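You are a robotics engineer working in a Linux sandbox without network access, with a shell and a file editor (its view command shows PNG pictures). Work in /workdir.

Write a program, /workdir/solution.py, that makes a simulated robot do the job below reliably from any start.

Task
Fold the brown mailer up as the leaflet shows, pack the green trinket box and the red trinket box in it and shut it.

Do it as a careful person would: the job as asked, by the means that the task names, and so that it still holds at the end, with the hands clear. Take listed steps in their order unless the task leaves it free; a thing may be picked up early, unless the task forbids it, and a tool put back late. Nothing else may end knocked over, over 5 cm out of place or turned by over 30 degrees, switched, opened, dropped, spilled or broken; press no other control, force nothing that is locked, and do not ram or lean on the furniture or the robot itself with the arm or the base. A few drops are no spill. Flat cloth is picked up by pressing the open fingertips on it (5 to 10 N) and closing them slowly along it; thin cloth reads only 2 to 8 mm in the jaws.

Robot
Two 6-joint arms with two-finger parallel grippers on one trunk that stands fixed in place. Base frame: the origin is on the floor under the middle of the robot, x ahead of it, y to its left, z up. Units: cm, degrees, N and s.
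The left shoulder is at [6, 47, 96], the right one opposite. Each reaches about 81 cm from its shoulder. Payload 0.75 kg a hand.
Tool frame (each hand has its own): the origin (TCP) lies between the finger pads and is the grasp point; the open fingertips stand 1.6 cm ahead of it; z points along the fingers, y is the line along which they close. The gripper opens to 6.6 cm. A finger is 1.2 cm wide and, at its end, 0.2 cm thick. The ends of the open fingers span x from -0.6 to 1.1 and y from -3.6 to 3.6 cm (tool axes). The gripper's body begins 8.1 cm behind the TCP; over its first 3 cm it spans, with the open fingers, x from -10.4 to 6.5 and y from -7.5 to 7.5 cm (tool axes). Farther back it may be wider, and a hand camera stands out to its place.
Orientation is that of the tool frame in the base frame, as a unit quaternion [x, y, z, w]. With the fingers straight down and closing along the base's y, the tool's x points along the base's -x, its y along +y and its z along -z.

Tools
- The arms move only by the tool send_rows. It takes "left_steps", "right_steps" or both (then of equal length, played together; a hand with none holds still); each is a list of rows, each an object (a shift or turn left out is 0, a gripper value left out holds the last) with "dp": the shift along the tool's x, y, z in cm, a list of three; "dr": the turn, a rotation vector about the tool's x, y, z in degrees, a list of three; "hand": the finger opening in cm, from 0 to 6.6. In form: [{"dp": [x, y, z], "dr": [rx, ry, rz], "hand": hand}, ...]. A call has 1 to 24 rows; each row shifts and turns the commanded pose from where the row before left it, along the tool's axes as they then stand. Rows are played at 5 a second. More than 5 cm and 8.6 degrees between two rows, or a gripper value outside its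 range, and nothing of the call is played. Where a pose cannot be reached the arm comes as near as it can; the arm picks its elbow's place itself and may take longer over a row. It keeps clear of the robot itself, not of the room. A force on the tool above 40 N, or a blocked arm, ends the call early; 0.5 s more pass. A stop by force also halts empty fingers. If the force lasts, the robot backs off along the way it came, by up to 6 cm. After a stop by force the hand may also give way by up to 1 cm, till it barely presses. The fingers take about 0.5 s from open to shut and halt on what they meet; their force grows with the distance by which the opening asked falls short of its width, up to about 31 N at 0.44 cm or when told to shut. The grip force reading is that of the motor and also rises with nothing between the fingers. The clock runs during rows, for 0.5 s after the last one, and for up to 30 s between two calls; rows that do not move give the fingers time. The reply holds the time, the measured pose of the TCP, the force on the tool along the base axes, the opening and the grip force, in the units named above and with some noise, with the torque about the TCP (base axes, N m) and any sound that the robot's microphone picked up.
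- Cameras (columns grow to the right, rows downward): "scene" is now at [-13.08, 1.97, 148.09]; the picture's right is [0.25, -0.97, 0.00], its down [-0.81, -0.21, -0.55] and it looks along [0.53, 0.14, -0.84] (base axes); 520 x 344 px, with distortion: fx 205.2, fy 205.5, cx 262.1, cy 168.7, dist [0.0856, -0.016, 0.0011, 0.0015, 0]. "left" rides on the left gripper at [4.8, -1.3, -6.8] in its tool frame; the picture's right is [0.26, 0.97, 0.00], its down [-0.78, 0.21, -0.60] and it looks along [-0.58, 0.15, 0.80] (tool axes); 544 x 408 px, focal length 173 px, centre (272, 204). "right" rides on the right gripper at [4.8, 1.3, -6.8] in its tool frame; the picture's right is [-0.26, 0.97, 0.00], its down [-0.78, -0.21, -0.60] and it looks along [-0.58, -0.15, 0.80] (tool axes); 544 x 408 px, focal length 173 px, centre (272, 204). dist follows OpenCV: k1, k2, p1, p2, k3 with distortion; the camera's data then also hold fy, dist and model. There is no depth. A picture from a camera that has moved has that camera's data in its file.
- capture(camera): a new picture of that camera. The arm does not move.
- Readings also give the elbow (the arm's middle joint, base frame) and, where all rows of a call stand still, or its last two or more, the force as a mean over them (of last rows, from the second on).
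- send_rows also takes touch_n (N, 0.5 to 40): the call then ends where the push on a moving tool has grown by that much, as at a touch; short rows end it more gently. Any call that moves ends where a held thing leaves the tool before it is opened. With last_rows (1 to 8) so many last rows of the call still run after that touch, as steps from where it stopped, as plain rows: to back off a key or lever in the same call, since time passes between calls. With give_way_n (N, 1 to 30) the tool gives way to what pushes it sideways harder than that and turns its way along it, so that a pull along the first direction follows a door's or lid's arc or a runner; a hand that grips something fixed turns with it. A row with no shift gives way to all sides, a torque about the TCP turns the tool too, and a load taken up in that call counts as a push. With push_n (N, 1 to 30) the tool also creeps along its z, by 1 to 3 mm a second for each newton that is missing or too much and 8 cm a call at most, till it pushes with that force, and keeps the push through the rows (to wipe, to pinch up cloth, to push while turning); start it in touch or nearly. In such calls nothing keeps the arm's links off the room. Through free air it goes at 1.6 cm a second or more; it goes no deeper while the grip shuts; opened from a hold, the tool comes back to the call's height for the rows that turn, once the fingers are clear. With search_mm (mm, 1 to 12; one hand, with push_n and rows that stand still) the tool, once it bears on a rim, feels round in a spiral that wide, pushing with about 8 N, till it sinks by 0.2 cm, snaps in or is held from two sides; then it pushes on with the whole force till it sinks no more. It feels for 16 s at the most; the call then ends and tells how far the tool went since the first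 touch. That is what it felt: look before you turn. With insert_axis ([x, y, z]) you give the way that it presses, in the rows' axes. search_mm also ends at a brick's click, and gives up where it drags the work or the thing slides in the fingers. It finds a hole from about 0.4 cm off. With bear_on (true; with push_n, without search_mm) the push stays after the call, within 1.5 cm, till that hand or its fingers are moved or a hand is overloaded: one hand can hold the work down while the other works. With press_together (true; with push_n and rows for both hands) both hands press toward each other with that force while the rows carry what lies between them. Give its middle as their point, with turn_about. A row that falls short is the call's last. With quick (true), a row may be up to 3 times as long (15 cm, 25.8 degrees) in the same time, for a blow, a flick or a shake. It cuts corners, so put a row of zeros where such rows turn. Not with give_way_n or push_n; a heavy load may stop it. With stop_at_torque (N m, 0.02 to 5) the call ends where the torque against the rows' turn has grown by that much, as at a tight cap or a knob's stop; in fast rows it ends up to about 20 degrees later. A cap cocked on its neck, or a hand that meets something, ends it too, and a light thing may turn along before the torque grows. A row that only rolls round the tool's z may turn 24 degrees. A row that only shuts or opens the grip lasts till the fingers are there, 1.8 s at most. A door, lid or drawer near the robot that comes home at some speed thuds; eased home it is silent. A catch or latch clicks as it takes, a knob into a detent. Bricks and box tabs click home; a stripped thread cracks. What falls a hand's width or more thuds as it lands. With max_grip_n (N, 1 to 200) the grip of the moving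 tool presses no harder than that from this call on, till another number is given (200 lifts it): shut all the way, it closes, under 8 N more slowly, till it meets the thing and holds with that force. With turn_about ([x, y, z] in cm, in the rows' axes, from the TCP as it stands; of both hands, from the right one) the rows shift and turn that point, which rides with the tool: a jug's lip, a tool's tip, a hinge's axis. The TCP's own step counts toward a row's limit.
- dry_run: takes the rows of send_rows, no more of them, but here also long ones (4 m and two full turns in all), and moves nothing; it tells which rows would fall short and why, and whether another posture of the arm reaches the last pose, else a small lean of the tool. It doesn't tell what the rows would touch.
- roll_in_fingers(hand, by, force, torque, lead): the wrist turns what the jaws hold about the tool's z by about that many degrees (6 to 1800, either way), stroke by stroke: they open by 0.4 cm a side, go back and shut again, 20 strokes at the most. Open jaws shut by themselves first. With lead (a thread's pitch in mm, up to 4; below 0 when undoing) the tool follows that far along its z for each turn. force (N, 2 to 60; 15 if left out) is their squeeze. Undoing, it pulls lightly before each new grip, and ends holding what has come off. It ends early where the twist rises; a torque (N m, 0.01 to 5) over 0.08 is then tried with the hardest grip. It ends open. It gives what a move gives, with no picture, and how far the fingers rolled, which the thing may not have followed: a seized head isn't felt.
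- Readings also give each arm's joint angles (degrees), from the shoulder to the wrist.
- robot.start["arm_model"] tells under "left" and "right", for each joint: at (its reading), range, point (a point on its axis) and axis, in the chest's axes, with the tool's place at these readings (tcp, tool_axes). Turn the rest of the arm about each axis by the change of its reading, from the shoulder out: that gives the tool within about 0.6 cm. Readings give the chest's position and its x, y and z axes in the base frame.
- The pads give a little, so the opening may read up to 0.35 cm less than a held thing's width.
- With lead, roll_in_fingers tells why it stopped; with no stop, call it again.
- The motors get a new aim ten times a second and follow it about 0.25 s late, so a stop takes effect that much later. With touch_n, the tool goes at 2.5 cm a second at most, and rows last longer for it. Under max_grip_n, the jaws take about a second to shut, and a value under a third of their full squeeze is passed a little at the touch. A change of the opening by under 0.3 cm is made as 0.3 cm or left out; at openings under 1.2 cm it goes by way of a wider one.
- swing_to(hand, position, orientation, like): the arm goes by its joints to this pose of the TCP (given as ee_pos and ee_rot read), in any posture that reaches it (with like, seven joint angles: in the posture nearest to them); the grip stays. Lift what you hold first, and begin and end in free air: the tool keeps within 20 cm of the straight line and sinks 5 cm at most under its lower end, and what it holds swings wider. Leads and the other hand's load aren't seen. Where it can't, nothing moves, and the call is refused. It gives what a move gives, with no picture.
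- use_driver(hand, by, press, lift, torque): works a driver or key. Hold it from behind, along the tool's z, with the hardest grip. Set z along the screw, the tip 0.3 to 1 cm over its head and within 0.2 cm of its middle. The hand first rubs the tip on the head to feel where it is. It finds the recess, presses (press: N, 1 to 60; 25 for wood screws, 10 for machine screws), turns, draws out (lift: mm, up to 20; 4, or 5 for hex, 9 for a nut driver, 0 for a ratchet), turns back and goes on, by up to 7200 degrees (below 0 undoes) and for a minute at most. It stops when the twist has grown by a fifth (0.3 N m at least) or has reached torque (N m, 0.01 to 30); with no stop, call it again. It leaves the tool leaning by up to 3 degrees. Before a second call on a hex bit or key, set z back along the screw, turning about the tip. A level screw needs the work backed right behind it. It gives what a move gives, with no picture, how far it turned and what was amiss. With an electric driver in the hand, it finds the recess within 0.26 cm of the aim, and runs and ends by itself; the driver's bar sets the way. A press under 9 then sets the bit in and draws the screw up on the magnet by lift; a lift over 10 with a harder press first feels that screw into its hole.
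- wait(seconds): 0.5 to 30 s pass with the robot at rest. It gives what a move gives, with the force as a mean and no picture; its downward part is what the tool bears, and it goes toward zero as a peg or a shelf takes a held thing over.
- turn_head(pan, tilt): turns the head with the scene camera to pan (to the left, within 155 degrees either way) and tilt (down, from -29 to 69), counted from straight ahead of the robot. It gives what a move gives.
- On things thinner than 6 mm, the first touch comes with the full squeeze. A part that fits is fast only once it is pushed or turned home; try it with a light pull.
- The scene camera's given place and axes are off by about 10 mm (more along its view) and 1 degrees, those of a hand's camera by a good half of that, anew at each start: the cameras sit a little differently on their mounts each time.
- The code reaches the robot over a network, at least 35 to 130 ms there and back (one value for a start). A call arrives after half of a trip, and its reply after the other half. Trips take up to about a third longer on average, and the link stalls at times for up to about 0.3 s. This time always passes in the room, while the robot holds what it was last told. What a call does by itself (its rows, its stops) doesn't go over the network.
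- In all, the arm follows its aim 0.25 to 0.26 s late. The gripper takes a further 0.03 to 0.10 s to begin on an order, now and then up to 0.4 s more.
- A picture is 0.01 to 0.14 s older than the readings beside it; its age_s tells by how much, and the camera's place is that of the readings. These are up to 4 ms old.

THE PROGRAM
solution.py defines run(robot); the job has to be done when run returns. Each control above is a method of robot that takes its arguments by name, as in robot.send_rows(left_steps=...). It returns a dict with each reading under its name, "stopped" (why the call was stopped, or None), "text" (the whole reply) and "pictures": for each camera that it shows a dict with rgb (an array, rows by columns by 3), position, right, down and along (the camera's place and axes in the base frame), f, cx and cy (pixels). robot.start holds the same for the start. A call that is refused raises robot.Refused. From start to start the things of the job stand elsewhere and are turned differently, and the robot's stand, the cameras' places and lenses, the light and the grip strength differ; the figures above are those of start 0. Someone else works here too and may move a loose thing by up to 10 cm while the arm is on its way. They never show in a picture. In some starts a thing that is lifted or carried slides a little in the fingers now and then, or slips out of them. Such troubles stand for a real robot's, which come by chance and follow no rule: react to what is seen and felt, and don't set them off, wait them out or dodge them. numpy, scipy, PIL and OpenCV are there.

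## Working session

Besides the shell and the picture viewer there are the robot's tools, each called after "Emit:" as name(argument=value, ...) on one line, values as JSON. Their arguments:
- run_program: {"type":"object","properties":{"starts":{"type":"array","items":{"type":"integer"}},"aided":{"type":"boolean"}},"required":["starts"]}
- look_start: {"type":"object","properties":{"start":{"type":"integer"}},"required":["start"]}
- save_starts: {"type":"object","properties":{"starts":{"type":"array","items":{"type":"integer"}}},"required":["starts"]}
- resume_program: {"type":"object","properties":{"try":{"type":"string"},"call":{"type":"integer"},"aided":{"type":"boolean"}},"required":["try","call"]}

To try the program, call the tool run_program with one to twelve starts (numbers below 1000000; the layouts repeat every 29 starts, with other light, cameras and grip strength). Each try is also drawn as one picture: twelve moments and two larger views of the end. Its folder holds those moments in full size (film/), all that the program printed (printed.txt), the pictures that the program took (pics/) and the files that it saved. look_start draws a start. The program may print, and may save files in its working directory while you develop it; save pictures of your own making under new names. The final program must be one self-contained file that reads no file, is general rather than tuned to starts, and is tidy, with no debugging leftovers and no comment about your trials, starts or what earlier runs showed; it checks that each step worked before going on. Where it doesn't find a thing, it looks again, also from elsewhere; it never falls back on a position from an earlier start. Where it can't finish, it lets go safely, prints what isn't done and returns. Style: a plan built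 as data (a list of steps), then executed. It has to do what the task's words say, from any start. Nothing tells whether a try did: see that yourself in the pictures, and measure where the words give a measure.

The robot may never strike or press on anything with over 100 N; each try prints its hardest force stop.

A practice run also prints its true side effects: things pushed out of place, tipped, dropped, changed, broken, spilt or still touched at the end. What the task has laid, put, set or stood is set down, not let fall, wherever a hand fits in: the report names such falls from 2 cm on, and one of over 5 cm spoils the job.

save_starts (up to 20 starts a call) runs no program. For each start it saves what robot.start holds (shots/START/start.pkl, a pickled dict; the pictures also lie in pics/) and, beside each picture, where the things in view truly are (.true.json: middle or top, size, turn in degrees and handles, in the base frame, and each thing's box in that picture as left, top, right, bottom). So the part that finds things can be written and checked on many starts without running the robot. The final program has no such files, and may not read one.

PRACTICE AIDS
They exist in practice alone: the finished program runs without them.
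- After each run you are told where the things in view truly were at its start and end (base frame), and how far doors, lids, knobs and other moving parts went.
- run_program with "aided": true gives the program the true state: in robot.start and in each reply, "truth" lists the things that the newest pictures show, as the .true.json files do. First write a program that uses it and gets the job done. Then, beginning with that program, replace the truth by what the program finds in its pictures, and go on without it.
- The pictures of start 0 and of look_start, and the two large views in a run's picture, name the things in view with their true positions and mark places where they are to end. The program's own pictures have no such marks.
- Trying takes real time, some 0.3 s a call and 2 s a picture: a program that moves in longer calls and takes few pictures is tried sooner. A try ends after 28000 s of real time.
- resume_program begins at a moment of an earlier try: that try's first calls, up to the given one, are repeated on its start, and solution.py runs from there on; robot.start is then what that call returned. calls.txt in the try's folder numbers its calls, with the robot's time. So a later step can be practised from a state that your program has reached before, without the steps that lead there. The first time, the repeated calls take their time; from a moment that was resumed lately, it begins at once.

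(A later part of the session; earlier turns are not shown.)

Emit:
run_program(starts=[30,33,34,36,38,39,42,44,48,50,53,56], aided=true)

```text
start 30: the program ran to its end; ended at 1678 s after 1047 calls; force stops 0; side effects: none; picture: runs/064_start30/film.png
truly, at the start (base frame, cm): brown mailer middle [30.9, 18.9, 74.1], turned -78.0 degrees; green trinket box middle [53.6, -1.1, 75.7], turned 164.0 degrees; brown mailer inside top [31.3, 19.0, 74.3], turned -78.0 degrees; red trinket box middle [46.5, 1.0, 75.7], turned 164.0 degrees; brown mailer left back ear middle [36.8, 30.8, 74.1], turned to 0.0 degrees (shut 90.0, open 0.0); brown mailer left outer wall middle [28.7, 29.7, 74.1], turned to -0.0 degrees (shut 90.0, open 0.0); brown mailer left lid wing middle [45.3, 31.2, 74.1], turned to 0.0 degrees (shut 90.0, open 0.0); brown mailer left wall top middle [28.1, 32.6, 74.1], turned to 0.0 degrees (shut 90.0, open 0.0); brown mailer back wall middle [39.1, 20.6, 74.1], turned to -0.0 degrees (shut 90.0, open 0.0); brown mailer left inner wall middle [27.5, 35.5, 74.1], turned to 0.0 degrees (shut 90.0, open 0.0); brown mailer lid middle [47.0, 22.2, 74.1], turned to -0.0 degrees (shut 90.0, open 0.0); brown mailer right inner wall middle [34.3, 2.4, 74.1], turned to 0.0 degrees (shut 90.0, open 0.0); brown mailer right wall top middle [33.7, 5.2, 74.1], turned to 0.0 degrees (shut 90.0, open 0.0); brown mailer left front ear middle [20.8, 27.6, 74.1], turned to -0.0 degrees (shut 90.0, open 0.0); brown mailer right outer wall middle [33.1, 8.2, 74.1], turned to -0.0 degrees (shut 90.0, open 0.0); brown mailer tuck flap middle [54.6, 23.8, 74.1], turned to -0.0 degrees (shut 90.0, open 0.0)
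truly, at the end (base frame, cm): brown mailer right wall top middle [36.4, -4.0, 79.5], turned to 90.2 degrees (shut 90.0, open 0.0); brown mailer left wall top middle [33.7, 11.9, 79.5], turned to 89.0 degrees (shut 90.0, open 0.0); brown mailer right lid wing middle [36.3, -3.2, 77.3], turned to 89.2 degrees (shut 90.0, open 0.0); brown mailer lid middle [35.1, 4.0, 79.2], turned to 91.1 degrees (shut 90.0, open 0.0); brown mailer left lid wing middle [33.9, 11.1, 77.3], turned to 88.8 degrees (shut 90.0, open 0.0); brown mailer right inner wall middle [36.3, -3.6, 76.8], turned to 89.0 degrees (shut 90.0, open 0.0); brown mailer right outer wall middle [36.4, -4.3, 76.8], turned to 89.5 degrees (shut 90.0, open 0.0); brown mailer left inner wall middle [33.8, 11.5, 76.9], turned to 90.2 degrees (shut 90.0, open 0.0); brown mailer left outer wall middle [33.7, 12.2, 76.8], turned to 89.5 degrees (shut 90.0, open 0.0); brown mailer front wall middle [29.4, 3.0, 76.8], turned to 89.2 degrees (shut 90.0, open 0.0); brown mailer tuck flap middle [29.7, 3.1, 76.7], turned to 88.4 degrees (shut 90.0, open 0.0); brown mailer back wall middle [40.6, 4.9, 76.8], turned to 91.3 degrees (shut 90.0, open 0.0); goods board middle [51.2, -0.1, 74.3], turned 168.0 degrees
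truly, parts that move: brown mailer left back ear turns from 90 (shut) to 0 (open) degrees: 0 at the start, 0 to 172 on the way, 89.5 at the end; brown mailer left outer wall turns from 90 (shut) to 0 (open) degrees: -0 at the start, -3 to 90.5 on the way, 89.5 at the end; brown mailer left lid wing turns from 90 (shut) to 0 (open) degrees: 0 at the start, 0 to 170.1 on the way, 88.8 at the end; brown mailer left wall top turns from 90 (shut) to 0 (open) degrees: 0 at the start, -0.1 to 99.1 on the way, 89 at the end; brown mailer back wall turns from 90 (shut) to 0 (open) degrees: -0 at the start, -0 to 92.5 on the way, 91.3 at the end; brown mailer left inner wall turns from 90 (shut) to 0 (open) degrees: 0 at the start, -0.1 to 109.2 on the way, 90.2 at the end; brown mailer lid turns from 90 (shut) to 0 (open) degrees: -0 at the start, -0.4 to 91.2 on the way, 91.1 at the end; brown mailer right inner wall turns from 90 (shut) to 0 (open) degrees: 0 at the start, 0 to 108.4 on the way, 89 at the end

start 33: the program ran to its end; ended at 1768 s after 1143 calls; force stops 0; side effects: none; picture: runs/064_start33/film.png
truly, at the start (base frame, cm): brown mailer middle [36.8, 13.6, 74.1], turned -76.0 degrees; green trinket box middle [57.3, -11.4, 75.7], turned 76.0 degrees; brown mailer inside top [37.2, 13.7, 74.3], turned -76.0 degrees; red trinket box middle [59.2, -4.3, 75.7], turned 76.0 degrees; brown mailer left back ear middle [42.3, 25.7, 74.1], turned to 0.0 degrees (shut 90.0, open 0.0); brown mailer left outer wall middle [34.2, 24.3, 74.1], turned to -0.0 degrees (shut 90.0, open 0.0); brown mailer left wall top middle [33.5, 27.2, 74.1], turned to 0.0 degrees (shut 90.0, open 0.0); brown mailer back wall middle [44.9, 15.6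, 74.1], turned to -0.0 degrees (shut 90.0, open 0.0); brown mailer left inner wall middle [32.8, 30.0, 74.1], turned to 0.0 degrees (shut 90.0, open 0.0); brown mailer left lid wing middle [50.7, 26.4, 74.1], turned to 0.0 degrees (shut 90.0, open 0.0); brown mailer left front ear middle [26.4, 21.8, 74.1], turned to -0.0 degrees (shut 90.0, open 0.0); brown mailer lid middle [52.8, 17.5, 74.1], turned to -0.0 degrees (shut 90.0, open 0.0); brown mailer front wall middle [28.8, 11.6, 74.1], turned to 0.0 degrees (shut 90.0, open 0.0); brown mailer right back ear middle [47.3, 5.4, 74.1], turned to 0.0 degrees (shut 90.0, open 0.0); brown mailer right outer wall middle [39.5, 2.9, 74.1], turned to -0.0 degrees (shut 90.0, open 0.0); brown mailer right lid wing middle [55.1, 8.7, 74.1], turned to 0.0 degrees (shut 90.0, open 0.0)
truly, at the end (base frame, cm): brown mailer left wall top middle [34.2, 11.2, 79.5], turned to 88.8 degrees (shut 90.0, open 0.0); brown mailer right wall top middle [35.7, -4.8, 79.5], turned to 89.6 degrees (shut 90.0, open 0.0); brown mailer right lid wing middle [35.7, -4.0, 77.3], turned to 88.9 degrees (shut 90.0, open 0.0); brown mailer left lid wing middle [34.3, 10.4, 77.3], turned to 88.8 degrees (shut 90.0, open 0.0); brown mailer lid middle [35.0, 3.2, 79.2], turned to 91.1 degrees (shut 90.0, open 0.0); brown mailer left outer wall middle [34.2, 11.5, 76.8], turned to 89.5 degrees (shut 90.0, open 0.0); brown mailer left inner wall middle [34.3, 10.8, 76.9], turned to 90.4 degrees (shut 90.0, open 0.0); brown mailer right inner wall middle [35.7, -4.4, 76.9], turned to 89.6 degrees (shut 90.0, open 0.0); brown mailer right outer wall middle [35.8, -5.1, 76.8], turned to 89.5 degrees (shut 90.0, open 0.0); brown mailer front wall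 middle [29.3, 2.7, 76.8], turned to 89.2 degrees (shut 90.0, open 0.0); brown mailer tuck flap middle [29.6, 2.7, 76.7], turned to 88.4 degrees (shut 90.0, open 0.0); brown mailer back wall middle [40.6, 3.8, 76.8], turned to 91.3 degrees (shut 90.0, open 0.0); goods board middle [58.1, -7.4, 74.3], turned 75.0 degrees; mailer leaflet middle [57.2, 45.8, 87.3], turned -26.0 degrees
truly, parts that move: brown mailer left back ear turns from 90 (shut) to 0 (open) degrees: 0 at the start, 0 to 172 on the way, 89.5 at the end; brown mailer left outer wall turns from 90 (shut) to 0 (open) degrees: -0 at the start, -0 to 90.8 on the way, 89.5 at the end; brown mailer left wall top turns from 90 (shut) to 0 (open) degrees: 0 at the start, 0 to 98.8 on the way, 88.8 at the end; brown mailer back wall turns from 90 (shut) to 0 (open) degrees: -0 at the start, -0 to 92.5 on the way, 91.3 at the end; brown mailer left inner wall turns from 90 (shut) to 0 (open) degrees: 0 at the start, -0.1 to 107.9 on the way, 90.4 at the end; brown mailer left lid wing turns from 90 (shut) to 0 (open) degrees: 0 at the start, 0 to 172 on the way, 88.8 at the end; brown mailer left front ear turns from 90 (shut) to 0 (open) degrees: -0 at the start, -73.2 to 172 on the way, 89.5 at the end; brown mailer lid turns from 90 (shut) to 0 (open) degrees: -0 at the start, -10.9 to 91.1 on the way, 91.1 at the end

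start 34: the program ran to its end; ended at 1659 s after 1078 calls; force stops 0; side effects: none; picture: runs/064_start34/film.png
truly, at the start (base frame, cm): brown mailer middle [41.3, 10.9, 74.1], turned -22.0 degrees; green trinket box middle [66.8, -14.4, 75.7], turned -135.0 degrees; brown mailer inside top [41.5, 11.2, 74.3], turned -22.0 degrees; red trinket box middle [61.5, -19.6, 75.7], turned -135.0 degrees; brown mailer left back ear middle [34.7, 22.4, 74.1], turned to 0.0 degrees (shut 90.0, open 0.0); brown mailer back wall middle [44.5, 18.6, 74.1], turned to -0.0 degrees (shut 90.0, open 0.0); brown mailer left outer wall middle [31.1, 15.0, 74.1], turned to -0.0 degrees (shut 90.0, open 0.0); brown mailer left wall top middle [28.4, 16.1, 74.1], turned to 0.0 degrees (shut 90.0, open 0.0); brown mailer left lid wing middle [39.1, 29.6, 74.1], turned to 0.0 degrees (shut 90.0, open 0.0); brown mailer left inner wall middle [25.7, 17.2, 74.1], turned to 0.0 degrees (shut 90.0, open 0.0); brown mailer lid middle [47.5, 26.1, 74.1], turned to -0.0 degrees (shut 90.0, open 0.0); brown mailer left front ear middle [28.6, 7.2, 74.1], turned to -0.0 degrees (shut 90.0, open 0.0); brown mailer front wall middle [38.2, 3.2, 74.1], turned to 0.0 degrees (shut 90.0, open 0.0); brown mailer right back ear middle [54.1, 14.5, 74.1], turned to 0.0 degrees (shut 90.0, open 0.0); brown mailer tuck flap middle [50.4, 33.3, 74.1], turned to -0.0 degrees (shut 90.0, open 0.0); brown mailer right lid wing middle [56.0, 22.8, 74.1], turned to 0.0 degrees (shut 90.0, open 0.0)
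truly, at the end (base frame, cm): brown mailer right wall top middle [42.4, -5.9, 79.4], turned to 91.8 degrees (shut 90.0, open 0.0); brown mailer left wall top middle [36.3, 9.0, 79.5], turned to 89.8 degrees (shut 90.0, open 0.0); brown mailer right lid wing middle [42.1, -5.1, 77.3], turned to 90.6 degrees (shut 90.0, open 0.0); brown mailer right outer wall middle [42.6, -6.2, 76.8], turned to 89.5 degrees (shut 90.0, open 0.0); brown mailer right inner wall middle [42.3, -5.5, 76.8], turned to 87.4 degrees (shut 90.0, open 0.0); brown mailer lid middle [39.4, 1.6, 79.2], turned to 91.1 degrees (shut 90.0, open 0.0); brown mailer left lid wing middle [36.6, 8.2, 77.3], turned to 90.8 degrees (shut 90.0, open 0.0); brown mailer left inner wall middle [36.5, 8.6, 76.9], turned to 89.4 degrees (shut 90.0, open 0.0); brown mailer left outer wall middle [36.2, 9.3, 76.8], turned to 89.5 degrees (shut 90.0, open 0.0); brown mailer front wall middle [34.1, -0.6, 76.8], turned to 89.1 degrees (shut 90.0, open 0.0); brown mailer tuck flap middle [34.4, -0.5, 76.7], turned to 88.4 degrees (shut 90.0, open 0.0); brown mailer back wall middle [44.5, 3.7, 76.8], turned to 91.3 degrees (shut 90.0, open 0.0); goods board middle [63.9, -16.7, 74.3], turned -136.0 degrees
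truly, parts that move: brown mailer left back ear turns from 90 (shut) to 0 (open) degrees: 0 at the start, 0 to 172 on the way, 89.5 at the end; brown mailer back wall turns from 90 (shut) to 0 (open) degrees: -0 at the start, -0 to 92.5 on the way, 91.3 at the end; brown mailer left outer wall turns from 90 (shut) to 0 (open) degrees: -0 at the start, -0 to 90.6 on the way, 89.5 at the end; brown mailer left wall top turns from 90 (shut) to 0 (open) degrees: 0 at the start, 0 to 90.6 on the way, 89.8 at the end; brown mailer left lid wing turns from 90 (shut) to 0 (open) degrees: 0 at the start, 0 to 172 on the way, 90.8 at the end; brown mailer left inner wall turns from 90 (shut) to 0 (open) degrees: 0 at the start, -0.1 to 107 on the way, 89.4 at the end; brown mailer lid turns from 90 (shut) to 0 (open) degrees: -0 at the start, -0.9 to 91.1 on the way, 91.1 at the end; brown mailer left front ear turns from 90 (shut) to 0 (open) degrees: -0 at the start, -68.2 to 169.5 on the way, 89.5 at the end

start 36: the program ran to its end; ended at 1710 s after 1041 calls; force stops 0; side effects: none; picture: runs/064_start36/film.png
truly, at the start (base frame, cm): brown mailer middle [32.6, 3.6, 74.1], turned -42.0 degrees; green trinket box middle [56.3, -11.3, 75.7], turned -50.0 degrees; brown mailer inside top [32.9, 3.9, 74.3], turned -42.0 degrees; red trinket box middle [61.1, -16.9, 75.7], turned -50.0 degrees; brown mailer left back ear middle [30.2, 16.7, 74.1], turned to 0.0 degrees (shut 90.0, open 0.0); brown mailer back wall middle [38.1, 9.8, 74.1], turned to -0.0 degrees (shut 90.0, open 0.0); brown mailer left outer wall middle [24.4, 10.9, 74.1], turned to -0.0 degrees (shut 90.0, open 0.0); brown mailer left lid wing middle [36.8, 22.0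, 74.1], turned to 0.0 degrees (shut 90.0, open 0.0); brown mailer left wall top middle [22.2, 12.9, 74.1], turned to 0.0 degrees (shut 90.0, open 0.0); brown mailer lid middle [43.5, 15.9, 74.1], turned to -0.0 degrees (shut 90.0, open 0.0); brown mailer left inner wall middle [20.0, 14.8, 74.1], turned to 0.0 degrees (shut 90.0, open 0.0); brown mailer left front ear middle [19.4, 4.4, 74.1], turned to -0.0 degrees (shut 90.0, open 0.0); brown mailer front wall middle [27.1, -2.6, 74.1], turned to 0.0 degrees (shut 90.0, open 0.0); brown mailer right back ear middle [45.9, 2.8, 74.1], turned to 0.0 degrees (shut 90.0, open 0.0); brown mailer right lid wing middle [50.4, 9.9, 74.1], turned to 0.0 degrees (shut 90.0, open 0.0); brown mailer right outer wall middle [40.8, -3.7, 74.1], turned to -0.0 degrees (shut 90.0, open 0.0)
truly, at the end (base frame, cm): brown mailer right wall top middle [33.2, -7.0, 79.4], turned to 92.8 degrees (shut 90.0, open 0.0); brown mailer left wall top middle [30.2, 8.8, 79.5], turned to 89.1 degrees (shut 90.0, open 0.0); brown mailer right lid wing middle [33.0, -6.2, 77.3], turned to 90.3 degrees (shut 90.0, open 0.0); brown mailer right outer wall middle [33.2, -7.3, 76.8], turned to 89.5 degrees (shut 90.0, open 0.0); brown mailer right inner wall middle [33.1, -6.6, 76.8], turned to 86.4 degrees (shut 90.0, open 0.0); brown mailer lid middle [31.7, 0.9, 79.2], turned to 91.0 degrees (shut 90.0, open 0.0); brown mailer left lid wing middle [30.4, 8.0, 77.3], turned to 90.8 degrees (shut 90.0, open 0.0); brown mailer left inner wall middle [30.3, 8.4, 76.9], turned to 90.2 degrees (shut 90.0, open 0.0); brown mailer left outer wall middle [30.1, 9.1, 76.8], turned to 89.5 degrees (shut 90.0, open 0.0); brown mailer front wall middle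 [26.1, -0.1, 76.8], turned to 89.1 degrees (shut 90.0, open 0.0); brown mailer tuck flap middle [26.4, -0.1, 76.7], turned to 88.5 degrees (shut 90.0, open 0.0); brown mailer back wall middle [37.2, 1.9, 76.8], turned to 91.3 degrees (shut 90.0, open 0.0); goods board middle [58.3, -14.4, 74.3], turned -38.0 degrees
truly, parts that move: brown mailer left back ear turns from 90 (shut) to 0 (open) degrees: 0 at the start, 0 to 172 on the way, 89.5 at the end; brown mailer back wall turns from 90 (shut) to 0 (open) degrees: -0 at the start, -0 to 92.5 on the way, 91.3 at the end; brown mailer left outer wall turns from 90 (shut) to 0 (open) degrees: -0 at the start, -0 to 90.5 on the way, 89.5 at the end; brown mailer left lid wing turns from 90 (shut) to 0 (open) degrees: 0 at the start, 0 to 172 on the way, 90.8 at the end; brown mailer left wall top turns from 90 (shut) to 0 (open) degrees: 0 at the start, 0 to 89.8 on the way, 89.1 at the end; brown mailer lid turns from 90 (shut) to 0 (open) degrees: -0 at the start, -0.3 to 91.1 on the way, 91 at the end; brown mailer left inner wall turns from 90 (shut) to 0 (open) degrees: 0 at the start, -0.1 to 107.9 on the way, 90.2 at the end; brown mailer left front ear turns from 90 (shut) to 0 (open) degrees: -0 at the start, -73.7 to 168.2 on the way, 89.5 at the end

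start 38: the program ran to its end; ended at 1526 s after 1013 calls; force stops 0; side effects: none; picture: runs/064_start38/film.png
truly, at the start (base frame, cm): brown mailer middle [33.7, 6.5, 74.1], turned -43.0 degrees; green trinket box middle [60.3, -10.7, 75.7], turned 89.0 degrees; brown mailer inside top [34.0, 6.8, 74.3], turned -43.0 degrees; red trinket box middle [60.4, -3.3, 75.7], turned 89.0 degrees; brown mailer left lid wing middle [38.5, 24.8, 74.1], turned to 0.0 degrees (shut 90.0, open 0.0); brown mailer left back ear middle [31.7, 19.6, 74.1], turned to 0.0 degrees (shut 90.0, open 0.0); brown mailer lid middle [45.0, 18.4, 74.1], turned to -0.0 degrees (shut 90.0, open 0.0); brown mailer back wall middle [39.4, 12.5, 74.1], turned to -0.0 degrees (shut 90.0, open 0.0); brown mailer left outer wall middle [25.7, 14.0, 74.1], turned to -0.0 degrees (shut 90.0, open 0.0); brown mailer left wall top middle [23.5, 16.1, 74.1], turned to 0.0 degrees (shut 90.0, open 0.0); brown mailer tuck flap middle [50.3, 24.0, 74.1], turned to -0.0 degrees (shut 90.0, open 0.0); brown mailer left inner wall middle [21.4, 18.1, 74.1], turned to 0.0 degrees (shut 90.0, open 0.0); brown mailer right lid wing middle [51.7, 12.2, 74.1], turned to 0.0 degrees (shut 90.0, open 0.0); brown mailer right back ear middle [46.9, 5.2, 74.1], turned to 0.0 degrees (shut 90.0, open 0.0); brown mailer front wall middle [28.0, 0.5, 74.1], turned to -0.0 degrees (shut 90.0, open 0.0); brown mailer right outer wall middle [41.7, -1.1, 74.1], turned to -0.0 degrees (shut 90.0, open 0.0)
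truly, at the end (base frame, cm): brown mailer right wall top middle [36.9, -5.6, 79.4], turned to 91.6 degrees (shut 90.0, open 0.0); brown mailer left wall top middle [34.4, 10.3, 79.5], turned to 89.9 degrees (shut 90.0, open 0.0); brown mailer right lid wing middle [36.8, -4.7, 77.3], turned to 91.1 degrees (shut 90.0, open 0.0); brown mailer left lid wing middle [34.5, 9.4, 77.3], turned to 89.9 degrees (shut 90.0, open 0.0); brown mailer lid middle [35.7, 2.3, 79.2], turned to 91.0 degrees (shut 90.0, open 0.0); brown mailer right outer wall middle [37.0, -5.9, 76.8], turned to 89.5 degrees (shut 90.0, open 0.0); brown mailer right inner wall middle [36.9, -5.2, 76.8], turned to 87.6 degrees (shut 90.0, open 0.0); brown mailer left outer wall middle [34.3, 10.6, 76.8], turned to 89.5 degrees (shut 90.0, open 0.0); brown mailer left inner wall middle [34.4, 9.9, 76.8], turned to 89.3 degrees (shut 90.0, open 0.0); brown mailer front wall middle [30.0, 1.4, 76.8], turned to 89.1 degrees (shut 90.0, open 0.0); brown mailer tuck flap middle [30.3, 1.5, 76.7], turned to 88.5 degrees (shut 90.0, open 0.0); brown mailer back wall middle [41.2, 3.2, 76.8], turned to 91.4 degrees (shut 90.0, open 0.0); goods board middle [60.3, -7.0, 74.3], turned 89.0 degrees
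truly, parts that move: brown mailer left lid wing turns from 90 (shut) to 0 (open) degrees: 0 at the start, 0 to 172 on the way, 89.9 at the end; brown mailer left back ear turns from 90 (shut) to 0 (open) degrees: 0 at the start, 0 to 170.5 on the way, 89.5 at the end; brown mailer lid turns from 90 (shut) to 0 (open) degrees: -0 at the start, -0.6 to 91 on the way, 91 at the end; brown mailer back wall turns from 90 (shut) to 0 (open) degrees: -0 at the start, -0 to 92.5 on the way, 91.4 at the end; brown mailer left outer wall turns from 90 (shut) to 0 (open) degrees: -0 at the start, -0.6 to 90.7 on the way, 89.5 at the end; brown mailer left wall top turns from 90 (shut) to 0 (open) degrees: 0 at the start, 0 to 98.8 on the way, 89.9 at the end; brown mailer tuck flap turns from 90 (shut) to 0 (open) degrees: -0 at the start, -0 to 124.6 on the way, 88.5 at the end; brown mailer left inner wall turns from 90 (shut) to 0 (open) degrees: 0 at the start, -0.1 to 107.5 on the way, 89.3 at the end

start 39: the program ran to its end; ended at 1725 s after 1102 calls; force stops 1, the hardest at 40 N; side effects: parcel board was pushed out of place; picture: runs/064_start39/film.png
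truly, at the start (base frame, cm): brown mailer middle [26.1, 15.5, 74.1], turned -33.0 degrees; green trinket box middle [63.5, 7.5, 75.7], turned -127.0 degrees; brown mailer inside top [26.3, 15.8, 74.3], turned -33.0 degrees; red trinket box middle [59.1, 1.5, 75.7], turned -127.0 degrees; brown mailer back wall middle [30.6, 22.5, 74.1], turned to -0.0 degrees (shut 90.0, open 0.0); brown mailer right front ear middle [30.4, 2.9, 74.1], turned to -0.0 degrees (shut 90.0, open 0.0); brown mailer lid middle [35.1, 29.3, 74.1], turned to -0.0 degrees (shut 90.0, open 0.0); brown mailer right lid wing middle [42.8, 24.4, 74.1], turned to 0.0 degrees (shut 90.0, open 0.0); brown mailer right back ear middle [39.3, 16.6, 74.1], turned to 0.0 degrees (shut 90.0, open 0.0); brown mailer right inner wall middle [40.3, 6.2, 74.1], turned to 0.0 degrees (shut 90.0, open 0.0); brown mailer right wall top middle [37.8, 7.8, 74.1], turned to 0.0 degrees (shut 90.0, open 0.0); brown mailer left lid wing middle [27.5, 34.3, 74.1], turned to 0.0 degrees (shut 90.0, open 0.0); brown mailer tuck flap middle [39.3, 35.8, 74.1], turned to -0.0 degrees (shut 90.0, open 0.0); brown mailer left back ear middle [21.8, 28.0, 74.1], turned to 0.0 degrees (shut 90.0, open 0.0); brown mailer right outer wall middle [35.3, 9.5, 74.1], turned to -0.0 degrees (shut 90.0, open 0.0); brown mailer left outer wall middle [16.9, 21.5, 74.1], turned to -0.0 degrees (shut 90.0, open 0.0)
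truly, at the end (base frame, cm): brown mailer right wall top middle [37.8, -6.5, 79.4], turned to 93.1 degrees (shut 90.0, open 0.0); brown mailer left wall top middle [34.7, 9.3, 79.5], turned to 89.8 degrees (shut 90.0, open 0.0); brown mailer right lid wing middle [37.7, -5.7, 77.3], turned to 89.9 degrees (shut 90.0, open 0.0); brown mailer right outer wall middle [37.9, -6.8, 76.8], turned to 89.5 degrees (shut 90.0, open 0.0); brown mailer right inner wall middle [37.7, -6.1, 76.8], turned to 86.1 degrees (shut 90.0, open 0.0); brown mailer left lid wing middle [34.9, 8.5, 77.3], turned to 90.4 degrees (shut 90.0, open 0.0); brown mailer lid middle [36.3, 1.4, 79.2], turned to 91.1 degrees (shut 90.0, open 0.0); brown mailer left inner wall middle [34.8, 8.9, 76.9], turned to 89.4 degrees (shut 90.0, open 0.0); brown mailer left outer wall middle [34.7, 9.6, 76.8], turned to 89.5 degrees (shut 90.0, open 0.0); brown mailer back wall middle [41.8, 2.5, 76.8], turned to 91.3 degrees (shut 90.0, open 0.0); brown mailer tuck flap middle [31.0, 0.4, 76.7], turned to 88.4 degrees (shut 90.0, open 0.0); brown mailer front wall middle [30.7, 0.3, 76.8], turned to 89.1 degrees (shut 90.0, open 0.0); goods board middle [57.1, -16.0, 74.3], turned -125.0 degrees; mailer leaflet middle [67.9, 39.0, 87.3], turned -62.0 degrees
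truly, parts that move: brown mailer back wall turns from 90 (shut) to 0 (open) degrees: -0 at the start, -0.1 to 92.5 on the way, 91.3 at the end; brown mailer right front ear turns from 90 (shut) to 0 (open) degrees: -0 at the start, -64.7 to 163 on the way, 89.5 at the end; brown mailer lid turns from 90 (shut) to 0 (open) degrees: -0 at the start, -0.5 to 91.1 on the way, 91.1 at the end; brown mailer right lid wing turns from 90 (shut) to 0 (open) degrees: 0 at the start, 0 to 172 on the way, 89.9 at the end; brown mailer right back ear turns from 90 (shut) to 0 (open) degrees: 0 at the start, 0 to 172 on the way, 89.5 at the end; brown mailer right inner wall turns from 90 (shut) to 0 (open) degrees: 0 at the start, 0 to 107.6 on the way, 86.1 at the end; brown mailer right wall top turns from 90 (shut) to 0 (open) degrees: 0 at the start, -0.2 to 99 on the way, 93.1 at the end; brown mailer left lid wing turns from 90 (shut) to 0 (open) degrees: 0 at the start, 0 to 172 on the way, 90.4 at the end

start 42: the program ran to its end; ended at 1558 s after 1059 calls; force stops 0; side effects: none; picture: runs/064_start42/film.png
truly, at the start (base frame, cm): brown mailer middle [33.9, 19.2, 74.1], turned -46.0 degrees; green trinket box middle [61.9, -10.4, 75.7], turned 100.0 degrees; brown mailer inside top [34.2, 19.5, 74.3], turned -46.0 degrees; red trinket box middle [60.7, -3.2, 75.7], turned 100.0 degrees; brown mailer back wall middle [39.9, 25.0, 74.1], turned to -0.0 degrees (shut 90.0, open 0.0); brown mailer left lid wing middle [39.4, 37.3, 74.1], turned to 0.0 degrees (shut 90.0, open 0.0); brown mailer left back ear middle [32.5, 32.4, 74.1], turned to 0.0 degrees (shut 90.0, open 0.0); brown mailer lid middle [45.7, 30.6, 74.1], turned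 to -0.0 degrees (shut 90.0, open 0.0); brown mailer right front ear middle [35.3, 6.0, 74.1], turned to -0.0 degrees (shut 90.0, open 0.0); brown mailer left outer wall middle [26.3, 27.1, 74.1], turned to -0.0 degrees (shut 90.0, open 0.0); brown mailer tuck flap middle [51.3, 36.1, 74.1], turned to -0.0 degrees (shut 90.0, open 0.0); brown mailer right lid wing middle [52.2, 24.2, 74.1], turned to 0.0 degrees (shut 90.0, open 0.0); brown mailer left wall top middle [24.2, 29.2, 74.1], turned to 0.0 degrees (shut 90.0, open 0.0); brown mailer right back ear middle [47.1, 17.4, 74.1], turned to 0.0 degrees (shut 90.0, open 0.0); brown mailer right inner wall middle [45.7, 7.0, 74.1], turned to 0.0 degrees (shut 90.0, open 0.0); brown mailer right wall top middle [43.7, 9.1, 74.1], turned to 0.0 degrees (shut 90.0, open 0.0)
truly, at the end (base frame, cm): brown mailer right wall top middle [39.0, -3.1, 79.5], turned to 89.7 degrees (shut 90.0, open 0.0); brown mailer left wall top middle [33.3, 11.9, 79.4], turned to 91.0 degrees (shut 90.0, open 0.0); brown mailer right lid wing middle [38.7, -2.3, 77.3], turned to 90.4 degrees (shut 90.0, open 0.0); brown mailer lid middle [36.2, 4.4, 79.2], turned to 91.1 degrees (shut 90.0, open 0.0); brown mailer right inner wall middle [38.9, -2.8, 76.9], turned to 89.5 degrees (shut 90.0, open 0.0); brown mailer right outer wall middle [39.2, -3.4, 76.8], turned to 89.5 degrees (shut 90.0, open 0.0); brown mailer left lid wing middle [33.6, 11.1, 77.3], turned to 90.3 degrees (shut 90.0, open 0.0); brown mailer left outer wall middle [33.2, 12.2, 76.8], turned to 89.5 degrees (shut 90.0, open 0.0); brown mailer left inner wall middle [33.5, 11.5, 76.8], turned to 88.2 degrees (shut 90.0, open 0.0); brown mailer front wall middle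 [30.9, 2.4, 76.8], turned to 89.2 degrees (shut 90.0, open 0.0); brown mailer tuck flap middle [31.2, 2.5, 76.7], turned to 88.4 degrees (shut 90.0, open 0.0); brown mailer back wall middle [41.4, 6.4, 76.8], turned to 91.3 degrees (shut 90.0, open 0.0); goods board middle [61.2, -7.4, 74.3], turned 97.0 degrees
truly, parts that move: brown mailer back wall turns from 90 (shut) to 0 (open) degrees: -0 at the start, -0 to 92.5 on the way, 91.3 at the end; brown mailer left lid wing turns from 90 (shut) to 0 (open) degrees: 0 at the start, 0 to 172 on the way, 90.3 at the end; brown mailer left back ear turns from 90 (shut) to 0 (open) degrees: 0 at the start, 0 to 172 on the way, 89.5 at the end; brown mailer lid turns from 90 (shut) to 0 (open) degrees: -0 at the start, -11.4 to 91.1 on the way, 91.1 at the end; brown mailer right front ear turns from 90 (shut) to 0 (open) degrees: -0 at the start, -49.7 to 158.8 on the way, 89.5 at the end; brown mailer left outer wall turns from 90 (shut) to 0 (open) degrees: -0 at the start, -0 to 90.6 on the way, 89.5 at the end; brown mailer tuck flap turns from 90 (shut) to 0 (open) degrees: -0 at the start, -0 to 121.7 on the way, 88.4 at the end; brown mailer right lid wing turns from 90 (shut) to 0 (open) degrees: 0 at the start, 0 to 172 on the way, 90.4 at the end

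start 44: the program ran to its end; ended at 1541 s after 972 calls; force stops 0; side effects: none; picture: runs/064_start44/film.png
truly, at the start (base frame, cm): brown mailer middle [28.5, 10.4, 74.1], turned -20.0 degrees; green trinket box middle [54.5, -12.9, 75.7], turned 120.0 degrees; brown mailer inside top [28.6, 10.8, 74.3], turned -20.0 degrees; red trinket box middle [50.9, -6.4, 75.7], turned 120.0 degrees; brown mailer right front ear middle [35.6, -0.8, 74.1], turned to -0.0 degrees (shut 90.0, open 0.0); brown mailer front wall middle [25.7, 2.6, 74.1], turned to 0.0 degrees (shut 90.0, open 0.0); brown mailer right outer wall middle [38.8, 6.7, 74.1], turned to -0.0 degrees (shut 90.0, open 0.0); brown mailer right wall top middle [41.7, 5.7, 74.1], turned to 0.0 degrees (shut 90.0, open 0.0); brown mailer right inner wall middle [44.4, 4.7, 74.1], turned to 0.0 degrees (shut 90.0, open 0.0); goods board middle [52.7, -9.7, 74.3], turned 120.0 degrees; brown mailer back wall middle [31.3, 18.2, 74.1], turned to -0.0 degrees (shut 90.0, open 0.0); brown mailer right back ear middle [41.1, 14.5, 74.1], turned to 0.0 degrees (shut 90.0, open 0.0); brown mailer lid middle [34.0, 25.9, 74.1], turned to -0.0 degrees (shut 90.0, open 0.0); brown mailer left back ear middle [21.4, 21.6, 74.1], turned to 0.0 degrees (shut 90.0, open 0.0); brown mailer right lid wing middle [42.7, 22.9, 74.1], turned to 0.0 degrees (shut 90.0, open 0.0); brown mailer left outer wall middle [18.1, 14.1, 74.1], turned to -0.0 degrees (shut 90.0, open 0.0)
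truly, at the end (base frame, cm): brown mailer left wall top middle [34.5, 10.0, 79.4], turned to 90.7 degrees (shut 90.0, open 0.0); brown mailer right wall top middle [36.9, -5.9, 79.5], turned to 89.7 degrees (shut 90.0, open 0.0); brown mailer left lid wing middle [34.6, 9.2, 77.3], turned to 90.3 degrees (shut 90.0, open 0.0); brown mailer left outer wall middle [34.4, 10.3, 76.8], turned to 89.5 degrees (shut 90.0, open 0.0); brown mailer left inner wall middle [34.5, 9.6, 76.8], turned to 88.5 degrees (shut 90.0, open 0.0); brown mailer lid middle [35.7, 2.1, 79.2], turned to 91.1 degrees (shut 90.0, open 0.0); brown mailer right lid wing middle [36.8, -5.1, 77.3], turned to 90.0 degrees (shut 90.0, open 0.0); brown mailer right inner wall middle [36.9, -5.5, 76.9], turned to 89.5 degrees (shut 90.0, open 0.0); brown mailer right outer wall middle [37.0, -6.2, 76.8], turned to 89.5 degrees (shut 90.0, open 0.0); brown mailer front wall middle [30.1, 1.2, 76.8], turned to 89.2 degrees (shut 90.0, open 0.0); brown mailer tuck flap middle [30.4, 1.2, 76.7], turned to 88.4 degrees (shut 90.0, open 0.0); brown mailer back wall middle [41.2, 2.9, 76.8], turned to 91.3 degrees (shut 90.0, open 0.0); goods board middle [52.6, -9.6, 74.3], turned 121.0 degrees; mailer leaflet middle [61.6, 39.7, 87.3], turned -30.0 degrees
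truly, parts that move: brown mailer right front ear turns from 90 (shut) to 0 (open) degrees: -0 at the start, -71.3 to 164.2 on the way, 89.5 at the end; brown mailer front wall turns from 90 (shut) to 0 (open) degrees: 0 at the start, 0 to 159.1 on the way, 89.2 at the end; brown mailer right outer wall turns from 90 (shut) to 0 (open) degrees: -0 at the start, -0 to 90.5 on the way, 89.5 at the end; brown mailer right wall top turns from 90 (shut) to 0 (open) degrees: 0 at the start, 0 to 98.8 on the way, 89.7 at the end; brown mailer right inner wall turns from 90 (shut) to 0 (open) degrees: 0 at the start, 0 to 107.9 on the way, 89.5 at the end; brown mailer back wall turns from 90 (shut) to 0 (open) degrees: -0 at the start, -0.1 to 92.5 on the way, 91.3 at the end; brown mailer right back ear turns from 90 (shut) to 0 (open) degrees: 0 at the start, 0 to 172 on the way, 89.5 at the end; brown mailer lid turns from 90 (shut) to 0 (open) degrees: -0 at the start, -1.2 to 91.1 on the way, 91.1 at the end

start 48: the program ran to its end; ended at 1580 s after 1019 calls; force stops 0; side effects: none; picture: runs/064_start48/film.png
truly, at the start (base frame, cm): brown mailer middle [31.7, 19.2, 74.1], turned -22.0 degrees; green trinket box middle [54.8, -1.4, 75.7], turned -149.0 degrees; brown mailer inside top [31.9, 19.6, 74.3], turned -22.0 degrees; red trinket box middle [48.5, -5.3, 75.7], turned -149.0 degrees; brown mailer right front ear middle [38.3, 7.7, 74.1], turned to -0.0 degrees (shut 90.0, open 0.0); brown mailer front wall middle [28.5, 11.6, 74.1], turned to 0.0 degrees (shut 90.0, open 0.0); brown mailer back wall middle [34.9, 26.9, 74.1], turned to -0.0 degrees (shut 90.0, open 0.0); brown mailer right back ear middle [44.5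, 22.8, 74.1], turned to 0.0 degrees (shut 90.0, open 0.0); brown mailer lid middle [38.0, 34.4, 74.1], turned to -0.0 degrees (shut 90.0, open 0.0); brown mailer right lid wing middle [46.5, 31.0, 74.1], turned to 0.0 degrees (shut 90.0, open 0.0); brown mailer right outer wall middle [41.9, 15.0, 74.1], turned to -0.0 degrees (shut 90.0, open 0.0); brown mailer right wall top middle [44.6, 13.9, 74.1], turned to 0.0 degrees (shut 90.0, open 0.0); brown mailer left back ear middle [25.2, 30.8, 74.1], turned to 0.0 degrees (shut 90.0, open 0.0); brown mailer left lid wing middle [29.6, 38.0, 74.1], turned to 0.0 degrees (shut 90.0, open 0.0); brown mailer tuck flap middle [41.0, 41.6, 74.1], turned to -0.0 degrees (shut 90.0, open 0.0); goods board middle [51.7, -3.4, 74.3], turned -149.0 degrees
truly, at the end (base frame, cm): brown mailer left wall top middle [33.7, 13.2, 79.5], turned to 90.0 degrees (shut 90.0, open 0.0); brown mailer right wall top middle [39.2, -1.9, 79.4], turned to 91.2 degrees (shut 90.0, open 0.0); brown mailer left lid wing middle [34.0, 12.4, 77.3], turned to 91.2 degrees (shut 90.0, open 0.0); brown mailer left outer wall middle [33.6, 13.5, 76.8], turned to 89.5 degrees (shut 90.0, open 0.0); brown mailer left inner wall middle [33.8, 12.8, 76.8], turned to 89.2 degrees (shut 90.0, open 0.0); brown mailer lid middle [36.5, 5.7, 79.2], turned to 91.0 degrees (shut 90.0, open 0.0); brown mailer right lid wing middle [38.9, -1.1, 77.3], turned to 90.8 degrees (shut 90.0, open 0.0); brown mailer right outer wall middle [39.3, -2.2, 76.8], turned to 89.5 degrees (shut 90.0, open 0.0); brown mailer right inner wall middle [39.1, -1.5, 76.8], turned to 88.0 degrees (shut 90.0, open 0.0); brown mailer front wall middle [31.1, 3.7, 76.8], turned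 to 89.1 degrees (shut 90.0, open 0.0); brown mailer tuck flap middle [31.4, 3.8, 76.7], turned to 88.5 degrees (shut 90.0, open 0.0); brown mailer back wall middle [41.7, 7.6, 76.8], turned to 91.4 degrees (shut 90.0, open 0.0); goods board middle [51.3, -4.7, 74.3], turned -143.0 degrees; mailer leaflet middle [63.5, 41.5, 87.3], turned -55.0 degrees
truly, parts that move: brown mailer right front ear turns from 90 (shut) to 0 (open) degrees: -0 at the start, -57.1 to 164.7 on the way, 89.5 at the end; brown mailer front wall turns from 90 (shut) to 0 (open) degrees: 0 at the start, -0.2 to 155.3 on the way, 89.1 at the end; brown mailer back wall turns from 90 (shut) to 0 (open) degrees: -0 at the start, -0.1 to 92.5 on the way, 91.4 at the end; brown mailer right back ear turns from 90 (shut) to 0 (open) degrees: 0 at the start, 0 to 172 on the way, 89.5 at the end; brown mailer lid turns from 90 (shut) to 0 (open) degrees: -0 at the start, -0.4 to 91.1 on the way, 91 at the end; brown mailer right lid wing turns from 90 (shut) to 0 (open) degrees: 0 at the start, 0 to 172 on the way, 90.8 at the end; brown mailer right outer wall turns from 90 (shut) to 0 (open) degrees: -0 at the start, -0 to 90.5 on the way, 89.5 at the end; brown mailer right wall top turns from 90 (shut) to 0 (open) degrees: 0 at the start, -0.1 to 98.9 on the way, 91.2 at the end

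start 50: the program ran to its end; ended at 1528 s after 1008 calls; force stops 0; side effects: none; picture: runs/064_start50/film.png
truly, at the start (base frame, cm): brown mailer middle [36.0, 6.0, 74.1], turned -40.0 degrees; green trinket box middle [65.6, -13.5, 75.7], turned -166.0 degrees; brown mailer inside top [36.3, 6.3, 74.3], turned -40.0 degrees; red trinket box middle [58.4, -15.3, 75.7], turned -166.0 degrees; brown mailer left front ear middle [22.8, 6.3, 74.1], turned to -0.0 degrees (shut 90.0, open 0.0); brown mailer left outer wall middle [27.5, 13.0, 74.1], turned to -0.0 degrees (shut 90.0, open 0.0); brown mailer left wall top middle [25.2, 14.9, 74.1], turned to 0.0 degrees (shut 90.0, open 0.0); brown mailer front wall middle [30.8, -0.4, 74.1], turned to 0.0 degrees (shut 90.0, open 0.0); brown mailer left inner wall middle [23.0, 16.7, 74.1], turned to 0.0 degrees (shut 90.0, open 0.0); brown mailer right front ear middle [38.9, -7.0, 74.1], turned to -0.0 degrees (shut 90.0, open 0.0); brown mailer left back ear middle [33.1, 18.9, 74.1], turned to 0.0 degrees (shut 90.0, open 0.0); brown mailer back wall middle [41.3, 12.4, 74.1], turned to -0.0 degrees (shut 90.0, open 0.0); brown mailer right outer wall middle [44.5, -1.0, 74.1], turned to -0.0 degrees (shut 90.0, open 0.0); brown mailer right wall top middle [46.8, -2.9, 74.1], turned to 0.0 degrees (shut 90.0, open 0.0); brown mailer right inner wall middle [49.1, -4.8, 74.1], turned to 0.0 degrees (shut 90.0, open 0.0); brown mailer left lid wing middle [39.5, 24.6, 74.1], turned to 0.0 degrees (shut 90.0, open 0.0)
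truly, at the end (base frame, cm): brown mailer left wall top middle [32.1, 12.9, 79.4], turned to 91.1 degrees (shut 90.0, open 0.0); brown mailer right wall top middle [37.9, -2.0, 79.5], turned to 90.4 degrees (shut 90.0, open 0.0); brown mailer left lid wing middle [32.4, 12.2, 77.3], turned to 89.0 degrees (shut 90.0, open 0.0); brown mailer lid middle [35.1, 5.5, 79.2], turned to 91.1 degrees (shut 90.0, open 0.0); brown mailer right lid wing middle [37.7, -1.3, 77.3], turned to 88.9 degrees (shut 90.0, open 0.0); brown mailer left inner wall middle [32.3, 12.6, 76.8], turned to 88.1 degrees (shut 90.0, open 0.0); brown mailer left outer wall middle [32.0, 13.2, 76.8], turned to 89.5 degrees (shut 90.0, open 0.0); brown mailer right inner wall middle [37.8, -1.7, 76.8], turned to 88.8 degrees (shut 90.0, open 0.0); brown mailer right outer wall middle [38.1, -2.3, 76.8], turned to 89.5 degrees (shut 90.0, open 0.0); brown mailer tuck flap middle [30.0, 3.5, 76.7], turned to 88.4 degrees (shut 90.0, open 0.0); brown mailer front wall middle [29.7, 3.4, 76.8], turned to 89.1 degrees (shut 90.0, open 0.0); brown mailer back wall middle [40.2, 7.5, 76.8], turned to 91.3 degrees (shut 90.0, open 0.0); goods board middle [61.7, -14.8, 74.3], turned -164.0 degrees; mailer leaflet middle [67.4, 35.4, 87.3], turned -54.0 degrees
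truly, parts that move: brown mailer left front ear turns from 90 (shut) to 0 (open) degrees: -0 at the start, -57.5 to 165.1 on the way, 89.5 at the end; brown mailer left outer wall turns from 90 (shut) to 0 (open) degrees: -0 at the start, -3.9 to 90.6 on the way, 89.5 at the end; brown mailer left wall top turns from 90 (shut) to 0 (open) degrees: 0 at the start, 0 to 92.5 on the way, 91.1 at the end; brown mailer front wall turns from 90 (shut) to 0 (open) degrees: 0 at the start, 0 to 155.2 on the way, 89.1 at the end; brown mailer left inner wall turns from 90 (shut) to 0 (open) degrees: 0 at the start, 0 to 109.7 on the way, 88.1 at the end; brown mailer right front ear turns from 90 (shut) to 0 (open) degrees: -0 at the start, -57.5 to 163.8 on the way, 89.5 at the end; brown mailer left back ear turns from 90 (shut) to 0 (open) degrees: 0 at the start, 0 to 172 on the way, 89.5 at the end; brown mailer back wall turns from 90 (shut) to 0 (open) degrees: -0 at the start, -0 to 92.5 on the way, 91.3 at the end

start 53: the program ran to its end; ended at 1583 s after 1029 calls; force stops 1, the hardest at 40 N; side effects: none; picture: runs/064_start53/film.png
truly, at the start (base frame, cm): brown mailer middle [30.7, 9.2, 74.1], turned -64.0 degrees; green trinket box middle [61.6, -5.2, 75.7], turned -113.0 degrees; brown mailer inside top [31.0, 9.4, 74.3], turned -64.0 degrees; red trinket box middle [58.7, -12.0, 75.7], turned -113.0 degrees; brown mailer back wall middle [38.1, 12.9, 74.1], turned to -0.0 degrees (shut 90.0, open 0.0); brown mailer lid middle [45.4, 16.4, 74.1], turned to -0.0 degrees (shut 90.0, open 0.0); brown mailer left back ear middle [33.4, 22.2, 74.1], turned to 0.0 degrees (shut 90.0, open 0.0); brown mailer left lid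 wing middle [41.5, 24.7, 74.1], turned to 0.0 degrees (shut 90.0, open 0.0); brown mailer right back ear middle [42.6, 3.4, 74.1], turned to 0.0 degrees (shut 90.0, open 0.0); brown mailer right lid wing middle [49.5, 8.3, 74.1], turned to 0.0 degrees (shut 90.0, open 0.0); brown mailer left outer wall middle [25.8, 19.1, 74.1], turned to -0.0 degrees (shut 90.0, open 0.0); brown mailer tuck flap middle [52.4, 19.8, 74.1], turned to -0.0 degrees (shut 90.0, open 0.0); brown mailer right outer wall middle [35.5, -0.7, 74.1], turned to -0.0 degrees (shut 90.0, open 0.0); brown mailer left wall top middle [24.5, 21.8, 74.1], turned to 0.0 degrees (shut 90.0, open 0.0); brown mailer front wall middle [23.2, 5.6, 74.1], turned to 0.0 degrees (shut 90.0, open 0.0); brown mailer right wall top middle [36.8, -3.3, 74.1], turned to 0.0 degrees (shut 90.0, open 0.0)
truly, at the end (base frame, cm): brown mailer left wall top middle [34.6, 8.5, 79.5], turned to 89.8 degrees (shut 90.0, open 0.0); brown mailer right wall top middle [36.3, -7.4, 79.4], turned to 91.2 degrees (shut 90.0, open 0.0); brown mailer left lid wing middle [34.7, 7.7, 77.3], turned to 89.7 degrees (shut 90.0, open 0.0); brown mailer left outer wall middle [34.6, 8.9, 76.8], turned to 89.5 degrees (shut 90.0, open 0.0); brown mailer left inner wall middle [34.7, 8.2, 76.9], turned to 89.5 degrees (shut 90.0, open 0.0); brown mailer lid middle [35.5, 0.6, 79.2], turned to 91.1 degrees (shut 90.0, open 0.0); brown mailer right lid wing middle [36.3, -6.6, 77.3], turned to 90.0 degrees (shut 90.0, open 0.0); brown mailer right outer wall middle [36.4, -7.7, 76.8], turned to 89.5 degrees (shut 90.0, open 0.0); brown mailer right inner wall middle [36.3, -7.0, 76.8], turned to 88.0 degrees (shut 90.0, open 0.0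); brown mailer front wall middle [29.8, 0.0, 76.8], turned to 89.2 degrees (shut 90.0, open 0.0); brown mailer tuck flap middle [30.1, 0.0, 76.7], turned to 88.4 degrees (shut 90.0, open 0.0); brown mailer back wall middle [41.0, 1.2, 76.8], turned to 91.3 degrees (shut 90.0, open 0.0); goods board middle [60.0, -8.6, 74.3], turned -114.0 degrees; mailer leaflet middle [62.5, 34.5, 87.3], turned -47.0 degrees
truly, parts that move: brown mailer back wall turns from 90 (shut) to 0 (open) degrees: -0 at the start, -0 to 92.5 on the way, 91.3 at the end; brown mailer lid turns from 90 (shut) to 0 (open) degrees: -0 at the start, -0.1 to 91.2 on the way, 91.1 at the end; brown mailer left back ear turns from 90 (shut) to 0 (open) degrees: 0 at the start, 0 to 172 on the way, 89.5 at the end; brown mailer left lid wing turns from 90 (shut) to 0 (open) degrees: 0 at the start, 0 to 172 on the way, 89.7 at the end; brown mailer right back ear turns from 90 (shut) to 0 (open) degrees: 0 at the start, 0 to 172 on the way, 89.5 at the end; brown mailer right lid wing turns from 90 (shut) to 0 (open) degrees: 0 at the start, 0 to 172 on the way, 90 at the end; brown mailer left outer wall turns from 90 (shut) to 0 (open) degrees: -0 at the start, -0 to 90.6 on the way, 89.5 at the end; brown mailer tuck flap turns from 90 (shut) to 0 (open) degrees: -0 at the start, -1.2 to 126.8 on the way, 88.4 at the end

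start 56: the program ran to its end; ended at 1531 s after 1008 calls; force stops 0; side effects: none; picture: runs/064_start56/film.png
truly, at the start (base frame, cm): brown mailer middle [30.4, 13.5, 74.1], turned -66.0 degrees; green trinket box middle [50.6, 1.9, 75.7], turned -74.0 degrees; brown mailer inside top [30.8, 13.7, 74.3], turned -66.0 degrees; red trinket box middle [52.6, -5.2, 75.7], turned -74.0 degrees; brown mailer right front ear middle [27.3, 0.6, 74.1], turned to -0.0 degrees (shut 90.0, open 0.0); brown mailer right inner wall middle [37.4, -1.9, 74.1], turned to 0.0 degrees (shut 90.0, open 0.0); brown mailer right wall top middle [36.2, 0.8, 74.1], turned to 0.0 degrees (shut 90.0, open 0.0); brown mailer right outer wall middle [35.0, 3.5, 74.1], turned to -0.0 degrees (shut 90.0, open 0.0); brown mailer front wall middle [22.9, 10.1, 74.1], turned to 0.0 degrees (shut 90.0, open 0.0); brown mailer right back ear middle [42.2, 7.4, 74.1], turned to 0.0 degrees (shut 90.0, open 0.0); brown mailer left lid wing middle [41.7, 28.7, 74.1], turned to 0.0 degrees (shut 90.0, open 0.0); brown mailer left back ear middle [33.5, 26.4, 74.1], turned to 0.0 degrees (shut 90.0, open 0.0); goods board middle [51.6, -1.7, 74.3], turned -74.0 degrees; brown mailer lid middle [45.4, 20.3, 74.1], turned to -0.0 degrees (shut 90.0, open 0.0); brown mailer back wall middle [38.0, 17.0, 74.1], turned to -0.0 degrees (shut 90.0, open 0.0); brown mailer left wall top middle [24.6, 26.2, 74.1], turned to 0.0 degrees (shut 90.0, open 0.0)
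truly, at the end (base frame, cm): brown mailer right wall top middle [40.5, -4.5, 79.4], turned to 92.1 degrees (shut 90.0, open 0.0); brown mailer left wall top middle [32.9, 9.7, 79.4], turned to 91.1 degrees (shut 90.0, open 0.0); brown mailer right lid wing middle [40.1, -3.7, 77.3], turned to 90.8 degrees (shut 90.0, open 0.0); brown mailer left lid wing middle [33.3, 9.0, 77.3], turned to 91.0 degrees (shut 90.0, open 0.0); brown mailer right outer wall middle [40.6, -4.8, 76.8], turned to 89.5 degrees (shut 90.0, open 0.0); brown mailer lid middle [36.7, 2.6, 79.2], turned to 91.1 degrees (shut 90.0, open 0.0); brown mailer left outer wall middle [32.8, 10.0, 76.8], turned to 89.5 degrees (shut 90.0, open 0.0); brown mailer right inner wall middle [40.3, -4.1, 76.8], turned to 87.1 degrees (shut 90.0, open 0.0); brown mailer left inner wall middle [33.1, 9.4, 76.8], turned to 88.1 degrees (shut 90.0, open 0.0); brown mailer front wall middle [31.7, 0.0, 76.8], turned to 89.2 degrees (shut 90.0, open 0.0); brown mailer tuck flap middle [31.9, 0.1, 76.7], turned to 88.4 degrees (shut 90.0, open 0.0); brown mailer back wall middle [41.6, 5.2, 76.8], turned to 91.3 degrees (shut 90.0, open 0.0); goods board middle [53.7, -2.7, 74.3], turned -75.0 degrees
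truly, parts that move: brown mailer right front ear turns from 90 (shut) to 0 (open) degrees: -0 at the start, -63.8 to 165.7 on the way, 89.5 at the end; brown mailer right inner wall turns from 90 (shut) to 0 (open) degrees: 0 at the start, 0 to 108 on the way, 87.1 at the end; brown mailer right wall top turns from 90 (shut) to 0 (open) degrees: 0 at the start, -0.2 to 99 on the way, 92.1 at the end; brown mailer right outer wall turns from 90 (shut) to 0 (open) degrees: -0 at the start, -0 to 90.5 on the way, 89.5 at the end; brown mailer front wall turns from 90 (shut) to 0 (open) degrees: 0 at the start, 0 to 157.4 on the way, 89.2 at the end; brown mailer right back ear turns from 90 (shut) to 0 (open) degrees: 0 at the start, 0 to 172 on the way, 89.5 at the end; brown mailer left lid wing turns from 90 (shut) to 0 (open) degrees: 0 at the start, 0 to 172 on the way, 91 at the end; brown mailer left back ear turns from 90 (shut) to 0 (open) degrees: 0 at the start, 0 to 172 on the way, 89.5 at the end
```

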